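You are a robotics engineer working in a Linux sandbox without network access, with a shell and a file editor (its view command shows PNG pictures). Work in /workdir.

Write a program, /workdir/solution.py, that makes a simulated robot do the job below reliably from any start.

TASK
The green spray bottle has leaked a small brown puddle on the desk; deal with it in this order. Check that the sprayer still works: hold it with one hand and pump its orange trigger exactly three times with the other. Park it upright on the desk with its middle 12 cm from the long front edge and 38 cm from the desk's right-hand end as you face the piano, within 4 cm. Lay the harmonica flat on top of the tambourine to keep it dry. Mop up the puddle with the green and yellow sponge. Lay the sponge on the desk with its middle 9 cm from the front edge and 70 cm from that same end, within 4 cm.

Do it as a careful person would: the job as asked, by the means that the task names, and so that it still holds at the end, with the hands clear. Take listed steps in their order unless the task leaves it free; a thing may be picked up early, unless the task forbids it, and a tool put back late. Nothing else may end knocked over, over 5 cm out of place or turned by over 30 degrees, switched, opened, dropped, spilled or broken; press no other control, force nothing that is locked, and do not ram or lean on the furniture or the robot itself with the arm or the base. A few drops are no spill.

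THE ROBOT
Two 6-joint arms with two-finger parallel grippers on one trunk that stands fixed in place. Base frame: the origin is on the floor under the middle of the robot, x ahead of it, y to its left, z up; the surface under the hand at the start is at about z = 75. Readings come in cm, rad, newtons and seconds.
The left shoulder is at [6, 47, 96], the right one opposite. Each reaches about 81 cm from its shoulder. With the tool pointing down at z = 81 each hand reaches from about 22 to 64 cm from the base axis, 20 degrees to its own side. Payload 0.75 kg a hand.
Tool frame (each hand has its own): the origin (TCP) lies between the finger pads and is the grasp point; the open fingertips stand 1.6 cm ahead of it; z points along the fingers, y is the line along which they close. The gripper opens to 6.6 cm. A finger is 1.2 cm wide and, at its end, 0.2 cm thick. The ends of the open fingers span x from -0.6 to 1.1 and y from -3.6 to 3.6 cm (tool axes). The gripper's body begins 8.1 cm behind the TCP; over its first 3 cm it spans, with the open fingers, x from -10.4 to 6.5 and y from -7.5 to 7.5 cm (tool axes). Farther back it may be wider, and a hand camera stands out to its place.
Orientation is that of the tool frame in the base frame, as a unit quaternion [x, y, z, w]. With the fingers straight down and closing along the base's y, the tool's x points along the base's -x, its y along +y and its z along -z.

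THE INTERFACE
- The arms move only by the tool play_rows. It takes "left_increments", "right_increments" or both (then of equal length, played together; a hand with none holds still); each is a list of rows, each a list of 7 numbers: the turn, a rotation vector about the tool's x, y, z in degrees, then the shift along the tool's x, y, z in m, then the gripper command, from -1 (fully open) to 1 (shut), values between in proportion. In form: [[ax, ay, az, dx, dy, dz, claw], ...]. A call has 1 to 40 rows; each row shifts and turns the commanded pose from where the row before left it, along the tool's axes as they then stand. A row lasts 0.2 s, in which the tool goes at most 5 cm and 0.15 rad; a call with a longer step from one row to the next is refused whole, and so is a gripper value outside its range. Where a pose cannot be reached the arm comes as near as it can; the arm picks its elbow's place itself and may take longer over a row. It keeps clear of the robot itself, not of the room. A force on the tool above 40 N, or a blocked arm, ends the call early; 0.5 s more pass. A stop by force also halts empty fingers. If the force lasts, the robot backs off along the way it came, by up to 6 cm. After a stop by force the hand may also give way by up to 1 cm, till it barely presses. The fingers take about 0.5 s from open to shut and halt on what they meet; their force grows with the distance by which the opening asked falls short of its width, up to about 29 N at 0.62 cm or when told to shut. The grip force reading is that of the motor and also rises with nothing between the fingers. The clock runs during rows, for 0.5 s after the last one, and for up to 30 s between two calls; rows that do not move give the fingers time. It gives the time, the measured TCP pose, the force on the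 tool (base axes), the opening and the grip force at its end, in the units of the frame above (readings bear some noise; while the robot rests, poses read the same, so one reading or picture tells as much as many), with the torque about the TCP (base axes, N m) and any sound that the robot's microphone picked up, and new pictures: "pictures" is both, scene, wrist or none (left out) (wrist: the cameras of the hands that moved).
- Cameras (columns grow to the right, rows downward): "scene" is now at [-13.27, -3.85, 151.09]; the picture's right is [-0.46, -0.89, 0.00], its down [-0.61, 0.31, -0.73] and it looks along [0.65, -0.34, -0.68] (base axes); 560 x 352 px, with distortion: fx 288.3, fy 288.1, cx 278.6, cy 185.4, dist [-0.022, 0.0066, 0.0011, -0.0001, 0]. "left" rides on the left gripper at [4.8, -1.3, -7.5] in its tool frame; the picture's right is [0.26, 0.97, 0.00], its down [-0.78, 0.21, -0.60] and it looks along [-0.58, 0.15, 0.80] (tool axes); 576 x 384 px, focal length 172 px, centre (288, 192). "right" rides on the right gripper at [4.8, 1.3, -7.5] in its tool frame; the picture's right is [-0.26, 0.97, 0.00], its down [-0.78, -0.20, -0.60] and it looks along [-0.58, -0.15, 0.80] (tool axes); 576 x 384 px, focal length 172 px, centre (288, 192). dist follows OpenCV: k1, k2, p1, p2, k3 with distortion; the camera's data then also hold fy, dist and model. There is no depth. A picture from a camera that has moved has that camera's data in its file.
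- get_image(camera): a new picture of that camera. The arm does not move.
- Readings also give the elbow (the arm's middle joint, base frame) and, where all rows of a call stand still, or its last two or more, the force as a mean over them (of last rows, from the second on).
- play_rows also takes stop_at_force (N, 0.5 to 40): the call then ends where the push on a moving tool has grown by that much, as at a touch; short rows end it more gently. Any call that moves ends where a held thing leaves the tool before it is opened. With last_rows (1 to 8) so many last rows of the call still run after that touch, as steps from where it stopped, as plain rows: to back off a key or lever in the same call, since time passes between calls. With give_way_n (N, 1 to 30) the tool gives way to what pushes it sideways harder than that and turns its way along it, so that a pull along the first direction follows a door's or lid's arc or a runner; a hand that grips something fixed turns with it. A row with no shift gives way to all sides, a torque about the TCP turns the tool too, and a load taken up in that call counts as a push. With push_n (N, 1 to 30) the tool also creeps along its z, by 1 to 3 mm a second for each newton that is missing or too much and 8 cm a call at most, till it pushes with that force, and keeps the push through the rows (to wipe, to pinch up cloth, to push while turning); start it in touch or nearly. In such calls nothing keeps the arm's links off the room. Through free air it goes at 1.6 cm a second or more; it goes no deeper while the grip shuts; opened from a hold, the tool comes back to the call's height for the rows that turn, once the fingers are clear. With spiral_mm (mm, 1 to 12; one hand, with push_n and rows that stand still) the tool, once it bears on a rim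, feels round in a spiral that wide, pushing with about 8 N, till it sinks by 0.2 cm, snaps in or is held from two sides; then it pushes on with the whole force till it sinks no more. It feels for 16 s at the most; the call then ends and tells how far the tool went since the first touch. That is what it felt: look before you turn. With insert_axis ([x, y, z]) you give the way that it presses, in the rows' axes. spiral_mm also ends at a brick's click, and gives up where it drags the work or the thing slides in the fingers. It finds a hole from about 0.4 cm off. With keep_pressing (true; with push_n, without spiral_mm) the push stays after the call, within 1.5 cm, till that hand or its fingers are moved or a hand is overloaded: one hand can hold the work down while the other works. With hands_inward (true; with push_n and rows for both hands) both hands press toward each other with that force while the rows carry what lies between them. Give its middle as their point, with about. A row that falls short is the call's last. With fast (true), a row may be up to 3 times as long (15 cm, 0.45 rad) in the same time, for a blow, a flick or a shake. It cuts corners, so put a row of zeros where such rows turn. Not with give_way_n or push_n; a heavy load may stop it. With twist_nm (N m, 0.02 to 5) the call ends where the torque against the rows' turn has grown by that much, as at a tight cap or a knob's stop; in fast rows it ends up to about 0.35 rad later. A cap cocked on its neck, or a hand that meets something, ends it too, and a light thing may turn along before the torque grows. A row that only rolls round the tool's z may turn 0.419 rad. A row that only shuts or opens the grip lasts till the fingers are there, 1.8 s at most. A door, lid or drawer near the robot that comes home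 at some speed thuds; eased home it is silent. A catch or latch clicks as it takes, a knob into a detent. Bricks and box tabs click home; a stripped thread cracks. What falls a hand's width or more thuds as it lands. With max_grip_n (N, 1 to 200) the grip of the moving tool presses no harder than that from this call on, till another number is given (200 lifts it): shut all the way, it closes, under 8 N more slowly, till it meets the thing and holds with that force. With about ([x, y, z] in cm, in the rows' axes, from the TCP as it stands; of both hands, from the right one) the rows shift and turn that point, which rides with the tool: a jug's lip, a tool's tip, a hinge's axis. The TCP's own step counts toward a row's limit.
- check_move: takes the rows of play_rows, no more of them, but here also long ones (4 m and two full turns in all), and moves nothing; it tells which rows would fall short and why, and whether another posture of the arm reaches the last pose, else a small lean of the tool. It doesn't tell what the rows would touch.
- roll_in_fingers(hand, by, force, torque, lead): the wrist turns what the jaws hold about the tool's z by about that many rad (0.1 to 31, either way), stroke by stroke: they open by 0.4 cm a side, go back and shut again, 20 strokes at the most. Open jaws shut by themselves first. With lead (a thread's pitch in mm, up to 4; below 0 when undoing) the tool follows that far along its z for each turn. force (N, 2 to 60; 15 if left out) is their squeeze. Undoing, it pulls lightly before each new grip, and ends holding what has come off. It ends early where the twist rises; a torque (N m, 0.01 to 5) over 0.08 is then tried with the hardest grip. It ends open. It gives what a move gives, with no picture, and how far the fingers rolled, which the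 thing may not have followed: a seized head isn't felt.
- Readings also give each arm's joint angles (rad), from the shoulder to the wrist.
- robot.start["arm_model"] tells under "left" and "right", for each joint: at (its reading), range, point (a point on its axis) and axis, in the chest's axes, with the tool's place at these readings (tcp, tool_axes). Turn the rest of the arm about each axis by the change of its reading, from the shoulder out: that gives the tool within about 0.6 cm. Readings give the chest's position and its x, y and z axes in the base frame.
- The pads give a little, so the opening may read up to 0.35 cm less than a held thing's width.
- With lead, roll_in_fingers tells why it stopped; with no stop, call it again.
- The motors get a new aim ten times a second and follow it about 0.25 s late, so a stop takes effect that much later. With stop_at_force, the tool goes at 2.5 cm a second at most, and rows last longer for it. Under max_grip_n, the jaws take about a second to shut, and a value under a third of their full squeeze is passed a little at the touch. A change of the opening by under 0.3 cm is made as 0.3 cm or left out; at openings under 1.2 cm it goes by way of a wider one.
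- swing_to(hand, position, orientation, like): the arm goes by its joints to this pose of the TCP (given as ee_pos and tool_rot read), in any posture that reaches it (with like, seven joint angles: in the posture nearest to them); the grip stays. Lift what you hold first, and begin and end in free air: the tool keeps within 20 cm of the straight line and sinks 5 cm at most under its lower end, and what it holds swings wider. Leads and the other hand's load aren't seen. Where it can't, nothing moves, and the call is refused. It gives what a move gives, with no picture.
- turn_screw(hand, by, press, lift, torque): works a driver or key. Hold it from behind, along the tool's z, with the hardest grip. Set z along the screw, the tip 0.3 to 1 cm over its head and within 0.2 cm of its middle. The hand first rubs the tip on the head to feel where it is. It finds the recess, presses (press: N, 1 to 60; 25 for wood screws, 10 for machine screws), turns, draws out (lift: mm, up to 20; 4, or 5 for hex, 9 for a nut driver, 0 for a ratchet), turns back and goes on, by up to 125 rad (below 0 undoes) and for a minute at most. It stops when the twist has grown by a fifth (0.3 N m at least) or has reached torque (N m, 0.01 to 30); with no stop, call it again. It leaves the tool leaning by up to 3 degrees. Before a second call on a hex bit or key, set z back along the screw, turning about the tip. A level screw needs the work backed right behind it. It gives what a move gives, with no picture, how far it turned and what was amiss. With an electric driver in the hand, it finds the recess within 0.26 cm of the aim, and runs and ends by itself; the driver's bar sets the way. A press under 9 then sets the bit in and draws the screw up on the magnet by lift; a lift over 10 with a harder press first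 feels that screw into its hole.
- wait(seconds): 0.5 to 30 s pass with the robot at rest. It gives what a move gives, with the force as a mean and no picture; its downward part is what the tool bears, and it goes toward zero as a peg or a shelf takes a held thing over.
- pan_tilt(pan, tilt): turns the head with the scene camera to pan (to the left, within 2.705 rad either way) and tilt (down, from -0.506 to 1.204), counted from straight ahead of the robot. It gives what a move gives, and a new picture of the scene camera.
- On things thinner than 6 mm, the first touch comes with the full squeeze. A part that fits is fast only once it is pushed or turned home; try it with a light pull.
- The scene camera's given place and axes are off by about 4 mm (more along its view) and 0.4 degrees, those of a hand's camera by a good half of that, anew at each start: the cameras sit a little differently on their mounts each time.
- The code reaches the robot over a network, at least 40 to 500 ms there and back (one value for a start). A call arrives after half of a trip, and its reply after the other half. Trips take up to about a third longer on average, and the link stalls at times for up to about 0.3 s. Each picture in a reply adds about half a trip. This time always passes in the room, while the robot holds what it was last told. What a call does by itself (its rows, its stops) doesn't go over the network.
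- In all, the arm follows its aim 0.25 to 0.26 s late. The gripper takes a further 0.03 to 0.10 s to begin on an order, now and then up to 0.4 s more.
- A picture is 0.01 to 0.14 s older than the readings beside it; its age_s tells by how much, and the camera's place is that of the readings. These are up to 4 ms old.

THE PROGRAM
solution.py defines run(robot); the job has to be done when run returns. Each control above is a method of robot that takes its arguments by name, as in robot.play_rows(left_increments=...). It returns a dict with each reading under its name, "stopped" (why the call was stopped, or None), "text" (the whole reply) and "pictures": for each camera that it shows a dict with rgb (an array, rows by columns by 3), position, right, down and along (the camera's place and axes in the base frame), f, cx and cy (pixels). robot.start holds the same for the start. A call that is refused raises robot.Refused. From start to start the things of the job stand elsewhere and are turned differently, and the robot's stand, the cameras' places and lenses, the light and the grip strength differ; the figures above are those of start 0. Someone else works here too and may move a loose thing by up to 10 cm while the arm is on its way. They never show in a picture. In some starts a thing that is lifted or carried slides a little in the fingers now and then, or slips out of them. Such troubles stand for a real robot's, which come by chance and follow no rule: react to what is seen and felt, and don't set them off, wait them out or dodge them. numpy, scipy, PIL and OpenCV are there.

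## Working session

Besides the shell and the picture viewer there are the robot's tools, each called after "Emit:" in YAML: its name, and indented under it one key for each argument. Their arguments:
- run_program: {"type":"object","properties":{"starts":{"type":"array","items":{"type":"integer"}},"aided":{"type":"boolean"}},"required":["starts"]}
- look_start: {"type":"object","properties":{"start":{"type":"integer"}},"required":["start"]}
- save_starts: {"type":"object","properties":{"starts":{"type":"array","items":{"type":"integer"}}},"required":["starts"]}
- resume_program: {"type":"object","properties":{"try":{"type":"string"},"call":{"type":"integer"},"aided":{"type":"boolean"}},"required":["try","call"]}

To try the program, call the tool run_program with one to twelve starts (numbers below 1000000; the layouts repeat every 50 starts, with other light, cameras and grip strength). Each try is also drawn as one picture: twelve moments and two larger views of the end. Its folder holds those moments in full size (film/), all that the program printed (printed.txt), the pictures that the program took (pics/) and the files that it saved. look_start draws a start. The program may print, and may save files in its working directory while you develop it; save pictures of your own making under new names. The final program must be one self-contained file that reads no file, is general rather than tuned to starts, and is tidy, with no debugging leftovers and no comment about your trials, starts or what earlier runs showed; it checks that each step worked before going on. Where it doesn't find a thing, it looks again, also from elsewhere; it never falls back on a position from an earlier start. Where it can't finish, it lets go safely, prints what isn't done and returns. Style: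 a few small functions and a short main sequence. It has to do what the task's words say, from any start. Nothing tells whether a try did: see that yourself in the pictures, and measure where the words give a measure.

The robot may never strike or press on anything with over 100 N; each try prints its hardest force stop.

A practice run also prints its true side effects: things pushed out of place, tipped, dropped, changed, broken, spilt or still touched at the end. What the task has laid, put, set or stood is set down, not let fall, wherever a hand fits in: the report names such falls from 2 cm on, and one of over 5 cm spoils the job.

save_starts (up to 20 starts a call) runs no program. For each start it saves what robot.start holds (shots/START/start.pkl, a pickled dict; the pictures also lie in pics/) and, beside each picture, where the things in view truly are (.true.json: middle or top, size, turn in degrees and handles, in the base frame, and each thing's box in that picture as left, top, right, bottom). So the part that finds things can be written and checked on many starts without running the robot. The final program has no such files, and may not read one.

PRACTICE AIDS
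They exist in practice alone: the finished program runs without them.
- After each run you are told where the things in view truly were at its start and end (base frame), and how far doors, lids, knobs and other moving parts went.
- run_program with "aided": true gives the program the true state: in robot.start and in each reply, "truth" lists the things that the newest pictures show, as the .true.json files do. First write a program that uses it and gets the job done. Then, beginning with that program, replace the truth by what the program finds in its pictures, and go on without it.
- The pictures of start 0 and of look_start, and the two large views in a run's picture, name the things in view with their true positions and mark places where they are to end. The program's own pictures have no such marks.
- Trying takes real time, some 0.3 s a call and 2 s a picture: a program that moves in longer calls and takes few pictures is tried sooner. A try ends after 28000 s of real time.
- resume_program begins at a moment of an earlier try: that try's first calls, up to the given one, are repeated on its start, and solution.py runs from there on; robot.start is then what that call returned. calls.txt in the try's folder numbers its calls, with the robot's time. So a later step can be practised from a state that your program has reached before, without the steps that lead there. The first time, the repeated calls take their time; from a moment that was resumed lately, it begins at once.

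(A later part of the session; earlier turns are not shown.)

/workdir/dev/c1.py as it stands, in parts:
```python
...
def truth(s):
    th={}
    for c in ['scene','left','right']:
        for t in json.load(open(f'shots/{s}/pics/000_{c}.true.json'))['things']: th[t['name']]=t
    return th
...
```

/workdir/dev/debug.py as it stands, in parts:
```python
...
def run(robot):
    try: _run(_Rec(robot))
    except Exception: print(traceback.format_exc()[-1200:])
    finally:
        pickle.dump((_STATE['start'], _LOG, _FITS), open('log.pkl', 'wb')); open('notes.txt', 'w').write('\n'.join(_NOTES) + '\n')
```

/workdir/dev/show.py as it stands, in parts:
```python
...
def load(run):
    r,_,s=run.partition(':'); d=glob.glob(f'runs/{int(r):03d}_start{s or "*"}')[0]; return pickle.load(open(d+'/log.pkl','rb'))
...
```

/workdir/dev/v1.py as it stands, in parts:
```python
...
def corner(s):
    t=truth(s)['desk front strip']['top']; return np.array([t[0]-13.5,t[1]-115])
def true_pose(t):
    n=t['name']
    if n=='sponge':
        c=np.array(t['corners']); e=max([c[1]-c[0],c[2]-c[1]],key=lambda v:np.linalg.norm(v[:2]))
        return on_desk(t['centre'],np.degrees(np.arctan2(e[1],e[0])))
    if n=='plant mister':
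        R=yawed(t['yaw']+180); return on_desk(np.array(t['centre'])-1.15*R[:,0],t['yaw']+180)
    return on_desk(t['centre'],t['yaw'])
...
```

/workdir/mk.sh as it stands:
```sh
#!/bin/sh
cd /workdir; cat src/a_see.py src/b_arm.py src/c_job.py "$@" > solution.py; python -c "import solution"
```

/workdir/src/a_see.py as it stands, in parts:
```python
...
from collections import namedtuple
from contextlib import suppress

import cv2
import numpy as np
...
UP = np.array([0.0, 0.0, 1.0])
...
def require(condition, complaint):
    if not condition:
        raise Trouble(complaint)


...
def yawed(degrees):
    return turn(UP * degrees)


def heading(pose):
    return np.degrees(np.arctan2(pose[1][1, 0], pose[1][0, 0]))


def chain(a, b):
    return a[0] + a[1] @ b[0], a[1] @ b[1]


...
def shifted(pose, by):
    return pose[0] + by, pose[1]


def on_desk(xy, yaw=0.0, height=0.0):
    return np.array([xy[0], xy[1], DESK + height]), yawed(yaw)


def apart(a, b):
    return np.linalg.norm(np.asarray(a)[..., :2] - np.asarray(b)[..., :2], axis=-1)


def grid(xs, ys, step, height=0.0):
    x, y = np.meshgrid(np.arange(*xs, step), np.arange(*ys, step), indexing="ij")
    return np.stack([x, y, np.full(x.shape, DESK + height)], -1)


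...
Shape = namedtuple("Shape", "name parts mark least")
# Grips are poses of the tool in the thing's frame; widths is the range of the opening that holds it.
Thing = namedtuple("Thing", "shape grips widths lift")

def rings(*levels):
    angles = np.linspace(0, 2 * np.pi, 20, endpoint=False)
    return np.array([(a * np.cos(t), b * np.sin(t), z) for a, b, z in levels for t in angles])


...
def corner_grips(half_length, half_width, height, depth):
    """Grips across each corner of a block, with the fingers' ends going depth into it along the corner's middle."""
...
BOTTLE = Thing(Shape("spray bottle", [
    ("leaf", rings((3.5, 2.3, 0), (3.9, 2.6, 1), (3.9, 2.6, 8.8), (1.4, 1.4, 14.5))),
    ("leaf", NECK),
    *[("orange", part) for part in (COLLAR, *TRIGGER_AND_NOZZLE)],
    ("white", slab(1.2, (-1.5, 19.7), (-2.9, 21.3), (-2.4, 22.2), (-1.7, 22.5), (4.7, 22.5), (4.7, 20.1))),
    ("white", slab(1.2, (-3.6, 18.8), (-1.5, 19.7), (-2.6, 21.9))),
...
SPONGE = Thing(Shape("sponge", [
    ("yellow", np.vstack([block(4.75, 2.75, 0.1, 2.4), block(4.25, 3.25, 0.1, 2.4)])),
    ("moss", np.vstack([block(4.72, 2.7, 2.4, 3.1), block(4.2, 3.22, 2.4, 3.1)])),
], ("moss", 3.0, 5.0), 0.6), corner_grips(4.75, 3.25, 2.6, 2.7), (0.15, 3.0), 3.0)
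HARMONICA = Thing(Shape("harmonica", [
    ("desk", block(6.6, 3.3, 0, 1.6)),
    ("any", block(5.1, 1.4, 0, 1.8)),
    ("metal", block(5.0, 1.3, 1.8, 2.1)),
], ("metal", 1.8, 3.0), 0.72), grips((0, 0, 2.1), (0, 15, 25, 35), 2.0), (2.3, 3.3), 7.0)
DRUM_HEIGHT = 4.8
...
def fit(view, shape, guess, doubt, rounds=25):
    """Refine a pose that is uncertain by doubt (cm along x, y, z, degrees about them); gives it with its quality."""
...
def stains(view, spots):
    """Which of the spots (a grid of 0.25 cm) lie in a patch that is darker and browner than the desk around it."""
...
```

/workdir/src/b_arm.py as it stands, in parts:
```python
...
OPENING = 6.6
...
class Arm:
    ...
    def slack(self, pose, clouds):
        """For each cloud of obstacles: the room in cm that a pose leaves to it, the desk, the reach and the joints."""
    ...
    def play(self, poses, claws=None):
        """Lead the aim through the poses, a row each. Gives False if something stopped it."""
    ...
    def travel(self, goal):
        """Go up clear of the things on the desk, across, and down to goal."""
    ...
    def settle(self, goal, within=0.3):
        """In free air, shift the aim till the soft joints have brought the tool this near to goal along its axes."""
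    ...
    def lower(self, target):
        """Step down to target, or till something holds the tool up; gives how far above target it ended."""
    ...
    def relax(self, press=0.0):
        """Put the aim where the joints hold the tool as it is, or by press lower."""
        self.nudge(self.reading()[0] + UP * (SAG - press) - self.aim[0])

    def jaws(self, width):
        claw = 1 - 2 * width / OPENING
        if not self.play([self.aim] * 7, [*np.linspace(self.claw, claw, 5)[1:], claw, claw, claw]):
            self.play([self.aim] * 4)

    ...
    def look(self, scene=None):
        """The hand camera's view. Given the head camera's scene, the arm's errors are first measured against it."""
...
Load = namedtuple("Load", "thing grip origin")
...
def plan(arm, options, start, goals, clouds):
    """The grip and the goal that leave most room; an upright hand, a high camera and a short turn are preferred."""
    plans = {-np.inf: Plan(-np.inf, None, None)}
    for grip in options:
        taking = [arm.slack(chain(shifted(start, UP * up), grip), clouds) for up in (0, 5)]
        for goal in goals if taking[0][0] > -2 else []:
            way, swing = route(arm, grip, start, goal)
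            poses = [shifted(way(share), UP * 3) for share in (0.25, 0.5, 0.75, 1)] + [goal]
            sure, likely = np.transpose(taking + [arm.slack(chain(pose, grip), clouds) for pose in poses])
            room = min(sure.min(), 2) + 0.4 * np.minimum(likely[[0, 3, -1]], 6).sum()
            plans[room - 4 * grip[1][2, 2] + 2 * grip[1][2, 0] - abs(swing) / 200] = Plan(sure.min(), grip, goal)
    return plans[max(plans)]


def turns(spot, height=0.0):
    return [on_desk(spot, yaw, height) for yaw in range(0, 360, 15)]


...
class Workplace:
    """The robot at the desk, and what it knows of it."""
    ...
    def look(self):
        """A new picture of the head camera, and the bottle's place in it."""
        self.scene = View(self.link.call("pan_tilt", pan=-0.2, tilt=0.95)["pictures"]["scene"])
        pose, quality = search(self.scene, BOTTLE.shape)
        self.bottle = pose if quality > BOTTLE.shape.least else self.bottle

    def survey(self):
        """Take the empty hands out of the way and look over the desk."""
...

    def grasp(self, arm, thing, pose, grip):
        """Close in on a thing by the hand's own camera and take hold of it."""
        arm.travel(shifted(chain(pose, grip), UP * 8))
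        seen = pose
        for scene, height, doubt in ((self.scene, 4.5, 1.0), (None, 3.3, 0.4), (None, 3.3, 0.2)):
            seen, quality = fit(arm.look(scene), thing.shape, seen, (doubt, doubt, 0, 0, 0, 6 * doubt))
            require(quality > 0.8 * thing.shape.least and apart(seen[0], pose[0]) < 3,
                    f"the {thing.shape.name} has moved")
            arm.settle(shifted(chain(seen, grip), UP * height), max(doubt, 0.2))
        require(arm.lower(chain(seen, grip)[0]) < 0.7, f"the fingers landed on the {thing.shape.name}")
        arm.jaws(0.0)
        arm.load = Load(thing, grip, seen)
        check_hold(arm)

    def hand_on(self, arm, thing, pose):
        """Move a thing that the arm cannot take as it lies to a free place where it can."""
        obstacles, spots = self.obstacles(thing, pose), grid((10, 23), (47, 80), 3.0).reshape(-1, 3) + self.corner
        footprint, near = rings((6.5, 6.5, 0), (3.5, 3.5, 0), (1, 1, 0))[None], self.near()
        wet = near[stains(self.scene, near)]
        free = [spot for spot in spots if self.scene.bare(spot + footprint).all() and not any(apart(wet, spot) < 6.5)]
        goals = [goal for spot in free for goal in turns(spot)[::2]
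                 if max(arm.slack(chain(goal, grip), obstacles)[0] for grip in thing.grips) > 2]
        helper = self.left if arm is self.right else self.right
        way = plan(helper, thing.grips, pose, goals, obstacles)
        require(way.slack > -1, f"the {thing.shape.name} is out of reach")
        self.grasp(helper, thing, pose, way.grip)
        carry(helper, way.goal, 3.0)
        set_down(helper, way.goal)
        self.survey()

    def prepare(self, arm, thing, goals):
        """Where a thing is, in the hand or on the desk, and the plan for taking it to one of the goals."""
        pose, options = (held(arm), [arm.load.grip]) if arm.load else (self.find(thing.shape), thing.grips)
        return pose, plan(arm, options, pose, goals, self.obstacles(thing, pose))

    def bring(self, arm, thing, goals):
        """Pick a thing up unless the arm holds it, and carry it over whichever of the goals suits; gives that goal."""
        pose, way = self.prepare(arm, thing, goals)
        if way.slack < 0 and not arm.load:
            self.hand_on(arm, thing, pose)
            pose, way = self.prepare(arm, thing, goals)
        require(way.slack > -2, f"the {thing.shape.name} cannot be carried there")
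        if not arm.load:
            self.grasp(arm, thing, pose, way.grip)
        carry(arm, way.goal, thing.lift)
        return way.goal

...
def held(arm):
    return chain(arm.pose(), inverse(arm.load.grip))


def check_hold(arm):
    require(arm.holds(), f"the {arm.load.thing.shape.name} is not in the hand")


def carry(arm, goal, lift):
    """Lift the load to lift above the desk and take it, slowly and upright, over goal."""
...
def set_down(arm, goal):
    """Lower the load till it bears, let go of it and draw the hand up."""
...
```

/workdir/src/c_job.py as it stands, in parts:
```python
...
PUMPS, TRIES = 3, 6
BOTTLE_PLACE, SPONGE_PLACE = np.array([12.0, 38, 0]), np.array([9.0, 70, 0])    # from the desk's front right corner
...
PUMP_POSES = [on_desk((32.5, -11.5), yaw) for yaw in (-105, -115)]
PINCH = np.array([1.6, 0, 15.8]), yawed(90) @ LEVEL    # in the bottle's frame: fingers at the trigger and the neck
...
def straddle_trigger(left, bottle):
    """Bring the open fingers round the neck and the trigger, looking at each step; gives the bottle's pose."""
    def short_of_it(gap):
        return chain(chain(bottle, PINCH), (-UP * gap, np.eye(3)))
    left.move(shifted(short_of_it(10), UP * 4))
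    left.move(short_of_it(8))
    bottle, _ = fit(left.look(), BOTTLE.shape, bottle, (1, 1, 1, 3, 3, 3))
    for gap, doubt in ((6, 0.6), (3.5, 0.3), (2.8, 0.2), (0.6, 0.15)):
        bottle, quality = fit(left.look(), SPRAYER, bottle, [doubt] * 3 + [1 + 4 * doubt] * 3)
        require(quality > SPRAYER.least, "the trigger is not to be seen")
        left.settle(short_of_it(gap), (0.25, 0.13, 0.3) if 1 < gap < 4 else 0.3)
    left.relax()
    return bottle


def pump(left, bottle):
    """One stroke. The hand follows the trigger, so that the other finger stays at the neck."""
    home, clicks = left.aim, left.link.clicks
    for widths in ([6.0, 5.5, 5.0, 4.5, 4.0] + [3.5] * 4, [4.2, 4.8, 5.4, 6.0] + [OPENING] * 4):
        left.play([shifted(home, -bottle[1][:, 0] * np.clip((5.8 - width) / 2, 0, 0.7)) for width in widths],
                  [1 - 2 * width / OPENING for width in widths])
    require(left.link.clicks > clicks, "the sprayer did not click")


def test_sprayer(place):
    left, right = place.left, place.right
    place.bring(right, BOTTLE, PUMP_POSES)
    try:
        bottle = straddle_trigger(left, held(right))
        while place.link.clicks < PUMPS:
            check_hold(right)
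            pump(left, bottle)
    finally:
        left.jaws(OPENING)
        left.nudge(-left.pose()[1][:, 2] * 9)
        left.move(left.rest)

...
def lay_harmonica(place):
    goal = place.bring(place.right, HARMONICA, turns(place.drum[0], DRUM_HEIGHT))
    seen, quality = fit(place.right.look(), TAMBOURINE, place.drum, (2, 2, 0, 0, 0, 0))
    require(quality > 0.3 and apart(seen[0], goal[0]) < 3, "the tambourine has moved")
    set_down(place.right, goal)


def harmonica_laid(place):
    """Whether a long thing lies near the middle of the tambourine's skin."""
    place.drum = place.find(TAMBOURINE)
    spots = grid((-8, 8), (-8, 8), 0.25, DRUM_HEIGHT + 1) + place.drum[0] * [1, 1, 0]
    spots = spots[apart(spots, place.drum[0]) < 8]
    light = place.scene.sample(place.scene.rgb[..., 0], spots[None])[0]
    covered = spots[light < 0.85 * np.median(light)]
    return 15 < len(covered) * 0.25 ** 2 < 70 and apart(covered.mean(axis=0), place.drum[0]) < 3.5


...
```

View /workdir/tmp/a.png

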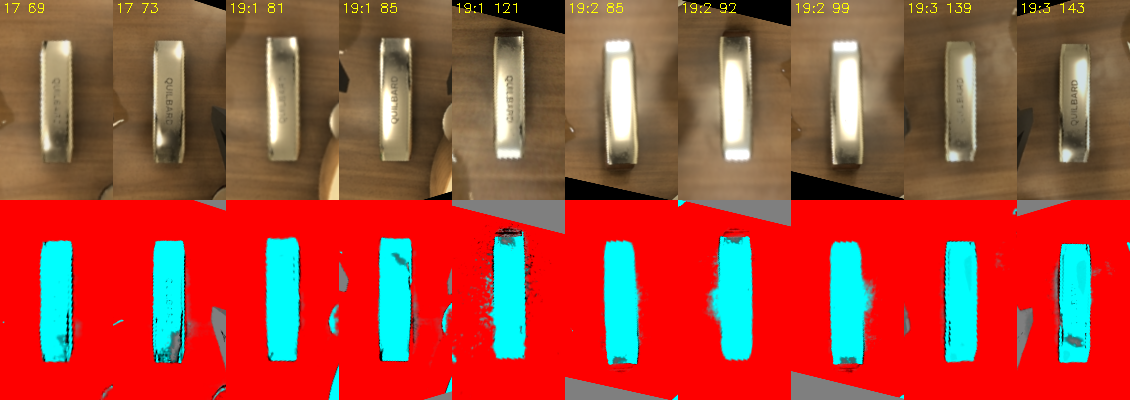

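```bash
cd /workdir && python - <<'E'
p='src/a_see.py'; s=open(p).read()
s=s.replace('''# Grips are poses of the tool in the thing's frame; widths is the range of the opening that holds it.
Thing = namedtuple("Thing", "shape grips widths lift")''','''# Grips are poses of the tool in the thing's frame; widths is the range of the opening that holds it. The fingers come
# down by entry farther out than the grip and then slide in.
Thing = namedtuple("Thing", "shape grips widths lift entry", defaults=[0.0])''')
s=s.replace("corner_grips(4.75, 3.25, 2.6, 2.7), (0.15, 3.0), 3.0)","corner_grips(4.75, 3.25, 2.6, 2.9), (0.15, 3.0), 3.0, 1.1)")
open(p,'w').write(s)

p='src/b_arm.py'; s=open(p).read()
s=s.replace('''            room = min(sure.min(), 2) + 0.4''','''            room = min(sure.min(), 2) + 2 * min(sure.min(), 0.5) + 0.4''')
old=s[s.index("    def grasp(self"):s.index("    def prepare(self")]
new='''    def grasp(self, arm, thing, pose, grip):
        """Close in on a thing by the hand's own camera and take hold of it."""
        along = np.cross(grip[1][:, 1], UP)
        entry = shifted(grip, thing.entry * np.sign(along @ grip[0]) * along)
        arm.travel(shifted(chain(pose, entry), UP * 8))
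        seen = pose
        for scene, height, doubt in ((self.scene, 4.5, 1.0), (None, 3.3, 0.4), (None, 3.3, 0.2)):
            seen, quality = fit(arm.look(scene), thing.shape, seen, (doubt, doubt, 0, 0, 0, 6 * doubt))
            require(quality > 0.8 * thing.shape.least and apart(seen[0], pose[0]) < 3,
                    f"the {thing.shape.name} has moved")
            arm.settle(shifted(chain(seen, entry), UP * height), max(doubt, 0.2))
        require(arm.lower(chain(seen, entry)[0]) < 0.7, f"the fingers landed on the {thing.shape.name}")
        if thing.entry:
            arm.settle(chain(seen, grip), 0.25)
        arm.jaws(0.0)
        arm.load = Load(thing, grip, seen)
        check_hold(arm)

    def free_spots(self):
        """Places on the desk before the robot that are bare and dry."""
        spots, near = grid((10, 23), (47, 80), 3.0).reshape(-1, 3) + self.corner, self.near()
        footprint, wet = rings((6.5, 6.5, 0), (3.5, 3.5, 0), (1, 1, 0))[None], near[stains(self.scene, near)]
        return [spot for spot in spots if self.scene.bare(spot + footprint).all() and not any(apart(wet, spot) < 6.5)]

    def hand_on(self, arm, thing, pose, goals):
        """Move a thing that the arm cannot bring as it lies to a free place from where it can, if there is one."""
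        obstacles = self.obstacles(thing, pose)
        fits = np.array([[arm.slack(chain(goal, grip), obstacles)[0] > 0 for goal in goals] for grip in thing.grips])
        options, goals = list(compress(thing.grips, fits.any(axis=1))), list(compress(goals, fits.any(axis=0)))
        stops = [stop for spot in self.free_spots() for stop in turns(spot)[::2]
                 if plan(arm, options, stop, goals, obstacles).slack > 1]
        ways = {helper: plan(helper, thing.grips, pose, stops, obstacles) for helper in (self.left, self.right)}
        helper = max(ways, key=lambda helper: ways[helper].slack)
        if ways[helper].slack > -1:
            self.grasp(helper, thing, pose, ways[helper].grip)
            carry(helper, ways[helper].goal, 3.0)
            set_down(helper, ways[helper].goal)
            self.survey()

'''
s=s.replace(old,new)
s=s.replace("self.hand_on(arm, thing, pose)\n","self.hand_on(arm, thing, pose, goals)\n")
open(p,'w').write(s)
p='src/a_see.py'; s=open(p).read()
s=s.replace("from contextlib import suppress\n","from contextlib import suppress\nfrom itertools import compress\n")
open(p,'w').write(s)

p='src/c_job.py'; s=open(p).read()
old=s[s.index("    left.relax()\n    return bottle"):s.index("    finally:")]
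new='''    return bottle


def pump(left, bottle):
    """One stroke. The hand follows the trigger, so that the other finger stays at the neck."""
    left.settle(shifted(chain(bottle, PINCH), UP * 0.3), (0.25, 0.6, 0.5))
    left.relax()
    home = left.aim
    for widths in ([6.0, 5.5, 5.0, 4.5, 4.0] + [3.5] * 4, [4.2, 4.8, 5.4, 6.0] + [OPENING] * 4):
        left.play([shifted(home, -bottle[1][:, 0] * np.clip((5.8 - width) / 2, 0, 0.7)) for width in widths],
                  [1 - 2 * width / OPENING for width in widths])


def test_sprayer(place):
    """Each full stroke clicks. After one that does not, the fingers are set anew."""
    left, right = place.left, place.right
    place.bring(right, BOTTLE, PUMP_POSES)
    try:
        bottle = straddle_trigger(left, held(right))
        for count in range(place.link.clicks, PUMPS):
            if place.link.clicks == count:
                check_hold(right)
                pump(left, bottle)
'''
s=s.replace(old,new)
s=s.replace('''    goal = place.bring(place.right, HARMONICA, turns(place.drum[0], DRUM_HEIGHT))
''','''    """The tambourine is at the end of the arm's reach, so the harmonica goes a little short of its middle."""
    goal = place.bring(place.right, HARMONICA, turns(place.drum[0] - [1.2, 0.9, 0], DRUM_HEIGHT))
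''')
s=s.replace("apart(seen[0], goal[0]) < 3,","apart(seen[0], goal[0]) < 4,")
s=s.replace("apart(covered.mean(axis=0), place.drum[0]) < 3.5","apart(covered.mean(axis=0), place.drum[0]) < 4")
open(p,'w').write(s)
E
./mk.sh dev/debug.py
cat > dev/plan1.py <<'E'
"""Offline planning over the known layouts, with a made-up scene."""
import sys,time,pickle; sys.path[:0]=['dev','src','.']
import numpy as np, v1
G={}
exec(''.join(open('src/'+f).read() for f in ('a_see.py','b_arm.py','c_job.py')),G); globals().update({k:v for k,v in G.items() if k[0]!='_'})
np.set_printoptions(precision=0,suppress=True,linewidth=200)
CAM=np.array([-13,-4,150.])
class Scene:
    def __init__(s,bodies): s.bodies=bodies
    def bare(s,pts):
        out=np.ones(pts.shape[:-1],bool)
        for pose,half,h,rnd in s.bodies:
            for z in np.linspace(0,h,12):
                q=(pts+(CAM-pts)*(z/75)-pose[0])@pose[1]
                out&=~((np.hypot(q[...,0]/half[0],q[...,1]/half[1])<1) if rnd else ((np.abs(q[...,0])<half[0])&(np.abs(q[...,1])<half[1])))
        return out
class R:
    Refused=Exception
class Relay(Exception): pass
def setup(s):
    r=R(); r.start=pickle.load(open(f'shots/{s}/start.pkl','rb')); pl=Workplace(r); th=v1.truth(s); c=np.r_[v1.corner(s),0]; pl.corner=c
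    P={n:v1.true_pose(th[n]) for n in ('plant mister','harmonica','sponge','tambourine')}
    pl.drum=P['tambourine']; return pl,th,c,P
def bodies(c,P,skip=()):
    b=[(on_desk(c+[38,77,0]),(9,9),7,True),(on_desk(c+[35,28,0]),(7,7),20,True),(on_desk(c+[38,112,0]),(5,5),10,True),(P['tambourine'],(10.5,10.5),4.8,True),
       (P['plant mister'],(3.9,2.6),22,True),(P['sponge'],(4.75,3.25),3.2,False),(P['harmonica'],(5,1.4),2.1,False)]
    return b
def trial(pl,c,P,name,arm,thing,goals,puddle=True):
    log=[]
    pl.scene=Scene(bodies(c,P)); pl.bottle=P['plant mister']
    G['stains']=lambda v,sp:(apart(sp,c+[16,65,0])<3.8)&puddle
    pl.find=lambda shape:P[name]
    def grasp(a,t,pose,grip): a.load=Load(t,grip,pose); log.append('%s lean %2.0f'%(a.side[0],np.degrees(np.arccos(-grip[1][2,2]))))
    def setd(a,goal): a.load=None; P[name]=goal; pl.scene=Scene(bodies(c,P)); log.append('-> %s %.0f'%(goal[0][:2],heading(goal)))
    pl.grasp=grasp; pl.survey=lambda:None; G['carry']=lambda *a:None; G['set_down']=setd
    last=[]
    def pln(*a):
        w=plan(*a); last.append(w.slack); return w
    G['plan']=pln; t=time.time()
    try: goal=pl.bring(arm,thing,goals); ok='ok  '
    except Trouble as e: ok='FAIL'; goal=None
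    return goal,'%s first %.1f last %.1f %s %.0fs'%(ok,last[0],last[-1],' '.join(log),time.time()-t)
if __name__=='__main__':
    what=sys.argv[1]; move=float(sys.argv[2]); rng=np.random.default_rng(int(sys.argv[5]) if len(sys.argv)>5 else 0)
    for s in range(int(sys.argv[3]),int(sys.argv[4])):
        pl,th,c,P=setup(s); name={'h':'harmonica','s':'sponge','b':'plant mister'}[what]
        if what!='b': P['plant mister']=on_desk(c+[12,38,0],-105)
        if what=='s': P['harmonica']=on_desk(P['tambourine'][0])
        p0=P[name]
        while move:
            P[name]=on_desk(p0[0]+yawed(rng.uniform(0,360))@[rng.uniform(0.4,1)*move,0,0],heading(p0)+rng.uniform(-30,30))
            if P[name][0][0]>c[0]+3 and all(apart(P[name][0],b[0][0])>b[1][0]+4 for b in bodies(c,P) if b[0] is not P[name]): break
        start='%2d %s %4.0f drum %s'%(s,P[name][0][:2],heading(P[name]),pl.drum[0][:2])
        if what=='h': out=trial(pl,c,P,name,pl.right,HARMONICA,turns(pl.drum[0]-[1.2,0.9,0],DRUM_HEIGHT))[1]
        else:
            arm,thing,g1,g2=(pl.left,SPONGE,turns(c+[16,65,0]),turns(c+SPONGE_PLACE)) if what=='s' else (pl.right,BOTTLE,PUMP_POSES,turns(c+BOTTLE_PLACE))
            g,out=trial(pl,c,P,name,arm,thing,g1)
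            if g is not None:
                G['held']=lambda a:shifted(g,np.array([0,20*(what=='s'),0])); P[name]=on_desk((0,0))
                out+=' | '+trial(pl,c,P,name,arm,thing,g2)[1]
        print(start,out,flush=True)
E
export OMP_NUM_THREADS=1; python dev/plan1.py h 0 0 15 > tmp/p1.txt & python dev/plan1.py h 0 15 30 > tmp/p2.txt; wait; cat tmp/p1.txt tmp/p2.txt
```

```text
 0 [47. -5.]  -90 drum [ 60. -19.] ok   first 3.3 last 3.3 r lean 15 0s
 1 [47. -2.]   96 drum [60. -9.] ok   first 0.1 last 0.1 r lean 25 0s
 2 [42.  5.]  -90 drum [ 56. -10.] ok   first 1.7 last 1.7 r lean 25 0s
 3 [48. 10.]  -98 drum [62. -6.] ok   first -1.7 last 1.2 l lean 15 -> [33. -7.] -60 r lean 35 11s
 4 [42.  5.]  -90 drum [56. -9.] ok   first 1.7 last 1.7 r lean 25 0s
 5 [42.  0.]  -90 drum [ 56. -14.] ok   first 3.3 last 3.3 r lean 15 0s
 6 [47.  0.]  -90 drum [ 60. -14.] ok   first 2.1 last 2.1 r lean 25 0s
 7 [42.  0.]  -90 drum [ 56. -14.] ok   first 3.3 last 3.3 r lean 15 0s
 8 [42.  5.]  -90 drum [56. -9.] ok   first 1.7 last 1.7 r lean 25 0s
 9 [47.  5.]  -90 drum [60. -9.] ok   first -1.2 last 1.4 l lean 15 -> [33. -4.] -60 r lean 25 22s
10 [42.  0.]  -90 drum [ 56. -14.] ok   first 3.3 last 3.3 r lean 15 0s
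11 [43.  4.]  -79 drum [ 56. -14.] ok   first 1.4 last 1.4 r lean 25 0s
12 [48.  5.]   94 drum [ 60. -14.] ok   first -0.0 last 3.1 r lean 35 -> [33.  9.] 90 r lean 25 44s
13 [47.  0.]  -90 drum [ 60. -14.] ok   first 2.1 last 2.1 r lean 25 0s
14 [42.  0.]  -90 drum [56. -9.] ok   first 3.3 last 3.3 r lean 25 0s
15 [47.  5.]  -90 drum [61. -6.] ok   first -1.4 last 1.2 l lean 15 -> [33. -4.] -60 r lean 25 16s
16 [ 36. -13.]  174 drum [ 56. -19.] ok   first 6.2 last 6.2 r lean 15 1s
17 [42.  5.]  -90 drum [56. -9.] ok   first 1.7 last 1.7 r lean 25 0s
18 [43.  3.]   88 drum [ 53. -17.] ok   first 2.8 last 2.8 r lean 25 0s
19 [42.  0.]  -90 drum [ 56. -14.] ok   first 3.3 last 3.3 r lean 15 0s
20 [47.  0.]  -90 drum [ 60. -14.] ok   first 2.1 last 2.1 r lean 25 0s
21 [47.  0.]  -90 drum [ 60. -14.] ok   first 2.1 last 2.1 r lean 25 0s
22 [47.  0.]  -90 drum [ 60. -14.] ok   first 2.1 last 2.1 r lean 25 0s
23 [42.  0.]  -90 drum [ 56. -14.] ok   first 3.3 last 3.3 r lean 15 0s
24 [44.  7.]   85 drum [ 57. -14.] ok   first 1.6 last 1.6 r lean 35 0s
25 [ 45. -12.]   67 drum [ 60. -14.] ok   first 0.4 last 0.4 r lean 15 0s
26 [44.  5.]  -93 drum [ 56. -14.] ok   first 2.1 last 2.1 r lean 25 0s
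27 [42.  0.]  -90 drum [ 56. -13.] ok   first 3.9 last 3.9 r lean 15 0s
28 [ 39. -12.]   69 drum [ 56. -15.] ok   first 2.8 last 2.8 r lean 15 0s
29 [43.  6.]  -93 drum [ 57. -13.] ok   first 2.1 last 2.1 r lean 25 0s
```

```bash
cd /workdir && sed -i 's/if way.slack < 0 and not arm.load:/if way.slack < -0.5 and not arm.load:/' src/b_arm.py && export OMP_NUM_THREADS=1; python dev/plan1.py h 10 0 30 > tmp/p1.txt & (python dev/plan1.py s 10 0 30 > tmp/p2.txt;  python dev/plan1.py b 10 0 30 > tmp/p3.txt); wait; grep -e FAIL -e '->' -e 'last -' tmp/p1.txt; echo; grep -e FAIL -e '->' -e 'last -' tmp/p2.txt; echo;  grep -e FAIL -e '->' -e 'last -' tmp/p3.txt; wc -l tmp/p?.txt
```

```text
 1 [40. -7.]   99 drum [60. -9.] ok   first -0.4 last -0.4 r lean 15 0s
 3 [46. 16.] -126 drum [62. -6.] ok   first -inf last 1.2 l lean 25 -> [45. -4.] 150 r lean 35 12s
21 [43.  5.]  -62 drum [ 60. -14.] ok   first -1.6 last 2.1 l lean 15 -> [33. -9.] -60 r lean 15 44s

29 [41. 16.]  137 drum [ 57. -13.] ok   first 4.6 last 4.6 l lean  0 1s | ok   first -0.0 last -0.0  0s

 3 [48.  1.]  -63 drum [62. -6.] ok   first -inf last 8.0 l lean 45 -> [36. -7.] -90 r lean 30 13s | ok   first 8.0 last 8.0  0s
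  30 tmp/p1.txt
  30 tmp/p2.txt
  30 tmp/p3.txt
  90 total
```

```bash
cd /workdir && ./mk.sh dev/debug.py
```

```text
(no output)
```

Emit:
run_program:
  starts: [1,2,3]

```text
start 1: the program ran to its end; ended at 471 s after 187 calls; force stops 0; side effects: none; picture: runs/021_start1/film.png
truly, at the start (base frame, cm): plant mister middle [27.9, -2.2, 86.2], turned 8.0 degrees; plant mister trigger middle [24.8, -2.6, 93.0], turned to -0.0 degrees (shut 0.0, open 20.0); desk front strip top [36.5, 55.0, 75.0], turned -90.0 degrees; harmonica middle [46.6, -2.2, 76.0], turned 96.0 degrees; tambourine middle [60.5, -9.0, 77.4], turned -90.0 degrees; sponge middle [26.4, 19.8, 76.6]; wireless headphones middle [61.0, 17.0, 78.7], turned -90.0 degrees; water jug middle [58.0, -32.0, 82.2], turned 110.0 degrees
truly, at the end (base frame, cm): plant mister middle [34.0, -23.4, 86.2], turned 60.0 degrees; plant mister trigger middle [32.4, -26.1, 93.0], turned to -0.0 degrees (shut 0.0, open 20.0); desk front strip top [36.5, 55.0, 75.0], turned -90.0 degrees; harmonica middle [46.6, -2.2, 76.0], turned 96.0 degrees; tambourine middle [61.0, -9.1, 77.4], turned -91.0 degrees; sponge middle [26.4, 19.8, 76.6]; lid middle [52.2, -55.8, 96.0], turned -90.0 degrees; water bottle middle [52.2, -55.8, 85.6], turned -90.0 degrees; water jug middle [58.0, -32.0, 82.2], turned 110.0 degrees; wireless headphones middle [61.0, 17.0, 78.7], turned -90.0 degrees; mug middle [61.0, 52.0, 79.7], turned -60.0 degrees
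truly, parts that move: plant mister trigger turns from 0 (shut) to 20 (open) degrees: -0 at the start, -0 to 20 on the way, -0 at the end; c seven piano key turns from 0 (shut) to 2 (open) degrees: -0 at the start, -0 to -0 on the way, -0 at the end; b six piano key turns from 0 (shut) to 2 (open) degrees: -0 at the start, -0 to -0 on the way, -0 at the end; a six piano key turns from 0 (shut) to 2 (open) degrees: -0 at the start, -0 to -0 on the way, -0 at the end
[93] Trying to lay the harmonica on the tambourine: the fingers landed on the harmonica.
[116] Trying to lay the harmonica on the tambourine: the fingers landed on the harmonica.
[131] Trying to lay the harmonica on the tambourine: the fingers landed on the harmonica.
[147] Trying to lay the harmonica on the tambourine: the fingers landed on the harmonica.
[163] Trying to lay the harmonica on the tambourine: the fingers landed on the harmonica.
[179] Trying to lay the harmonica on the tambourine: the fingers landed on the harmonica.
[185] Trying to lay the harmonica on the tambourine: it has been tried often enough.
Not done: lay the harmonica on the tambourine; mop up the puddle; lay the sponge down

start 2: the program ran to its end; ended at 393 s after 210 calls; force stops 0; side effects: none; picture: runs/021_start2/film.png
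truly, at the start (base frame, cm): plant mister middle [22.5, -5.4, 86.2], turned -10.0 degrees; plant mister trigger middle [19.4, -4.9, 93.0], turned to -0.0 degrees (shut 0.0, open 20.0); desk front strip top [31.5, 55.0, 75.0], turned -90.0 degrees; harmonica middle [42.0, 5.0, 76.0], turned -90.0 degrees; tambourine middle [55.5, -9.7, 77.4], turned -87.0 degrees; sponge middle [31.6, 25.8, 76.6]; water jug middle [53.0, -32.0, 82.2], turned 110.0 degrees; wireless headphones middle [56.0, 17.0, 78.7], turned -90.0 degrees; yellow memory stick middle [60.5, 30.0, 75.4], turned -90.0 degrees
truly, at the end (base frame, cm): plant mister middle [30.1, -23.9, 86.2], turned 60.0 degrees; plant mister trigger middle [28.5, -26.5, 93.0], turned to -0.0 degrees (shut 0.0, open 20.0); desk front strip top [31.5, 55.0, 75.0], turned -90.0 degrees; harmonica middle [53.9, -9.9, 80.9], turned -135.0 degrees; tambourine middle [55.5, -9.7, 77.4], turned -87.0 degrees; sponge middle [27.4, 9.1, 76.6]; water bottle middle [47.2, -55.8, 85.6], turned -90.0 degrees; water jug middle [53.0, -32.0, 82.2], turned 110.0 degrees; mug middle [56.0, 52.0, 79.7], turned -60.0 degrees; wireless headphones middle [56.0, 17.0, 78.7], turned -90.0 degrees; blue memory stick middle [60.5, 34.0, 75.4], turned -90.0 degrees; yellow memory stick middle [60.5, 30.0, 75.4], turned -90.0 degrees
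truly, parts that move: plant mister trigger turns from 0 (shut) to 20 (open) degrees: -0 at the start, -0 to 20 on the way, -0 at the end; c seven piano key turns from 0 (shut) to 2 (open) degrees: -0 at the start, -0 to -0 on the way, -0 at the end; b six piano key turns from 0 (shut) to 2 (open) degrees: -0 at the start, -0 to -0 on the way, -0 at the end; a six piano key turns from 0 (shut) to 2 (open) degrees: -0 at the start, -0 to -0 on the way, -0 at the end
[140 287s] STOPPED stopped in row 2 (left hand): the held thing left the tool; the commanded pose is now the measured one
All done.

start 3: the program ran to its end; ended at 446 s after 243 calls; force stops 0; side effects: none; picture: runs/021_start3/film.png
truly, at the start (base frame, cm): plant mister middle [44.2, -8.6, 86.2], turned 115.0 degrees; plant mister trigger middle [45.5, -11.4, 93.0], turned to -0.0 degrees (shut 0.0, open 20.0); desk front strip top [36.5, 55.0, 75.0], turned -90.0 degrees; harmonica middle [47.7, 9.9, 76.0], turned -98.0 degrees; tambourine middle [62.4, -6.2, 77.4], turned 0.0 degrees; sponge middle [28.3, 13.6, 76.6]; water jug middle [58.0, -32.0, 82.2], turned 110.0 degrees; wireless headphones middle [61.0, 17.0, 78.7], turned -90.0 degrees
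truly, at the end (base frame, cm): plant mister middle [34.2, -22.0, 86.2], turned 76.0 degrees; plant mister trigger middle [33.5, -25.0, 93.0], turned to -0.0 degrees (shut 0.0, open 20.0); desk front strip top [36.5, 55.0, 75.0], turned -90.0 degrees; harmonica middle [61.6, -7.7, 80.9], turned 13.0 degrees; tambourine middle [62.4, -6.2, 77.4], turned 0.0 degrees; sponge middle [31.4, 10.8, 76.6]; lid middle [52.2, -55.8, 96.0], turned -90.0 degrees; water bottle middle [52.2, -55.8, 85.6], turned -90.0 degrees; water jug middle [58.0, -32.0, 82.2], turned 110.0 degrees; wireless headphones middle [61.4, 17.1, 78.7], turned -87.0 degrees; mug middle [61.0, 52.0, 79.7], turned -60.0 degrees
truly, parts that move: plant mister trigger turns from 0 (shut) to 20 (open) degrees: -0 at the start, -0 to 20 on the way, -0 at the end; b six piano key turns from 0 (shut) to 2 (open) degrees: -0 at the start, -0 to -0 on the way, -0 at the end; c seven piano key turns from 0 (shut) to 2 (open) degrees: -0 at the start, -0 to -0 on the way, -0 at the end; a six piano key turns from 0 (shut) to 2 (open) degrees: -0 at the start, -0 to -0 on the way, -0 at the end; g six piano key turns from 0 (shut) to 2 (open) degrees: -0 at the start, -0 to -0 on the way, -0 at the end; a sharp six piano key turns from 0 (shut) to 2 (open) degrees: -0 at the start, -0 to -0 on the way, -0 at the end; f six piano key turns from 0 (shut) to 2 (open) degrees: -0 at the start, -0 to -0 on the way, -0 at the end; e six piano key turns from 0 (shut) to 2 (open) degrees: -0 at the start, -0 to -0 on the way, -0 at the end
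All done.
```

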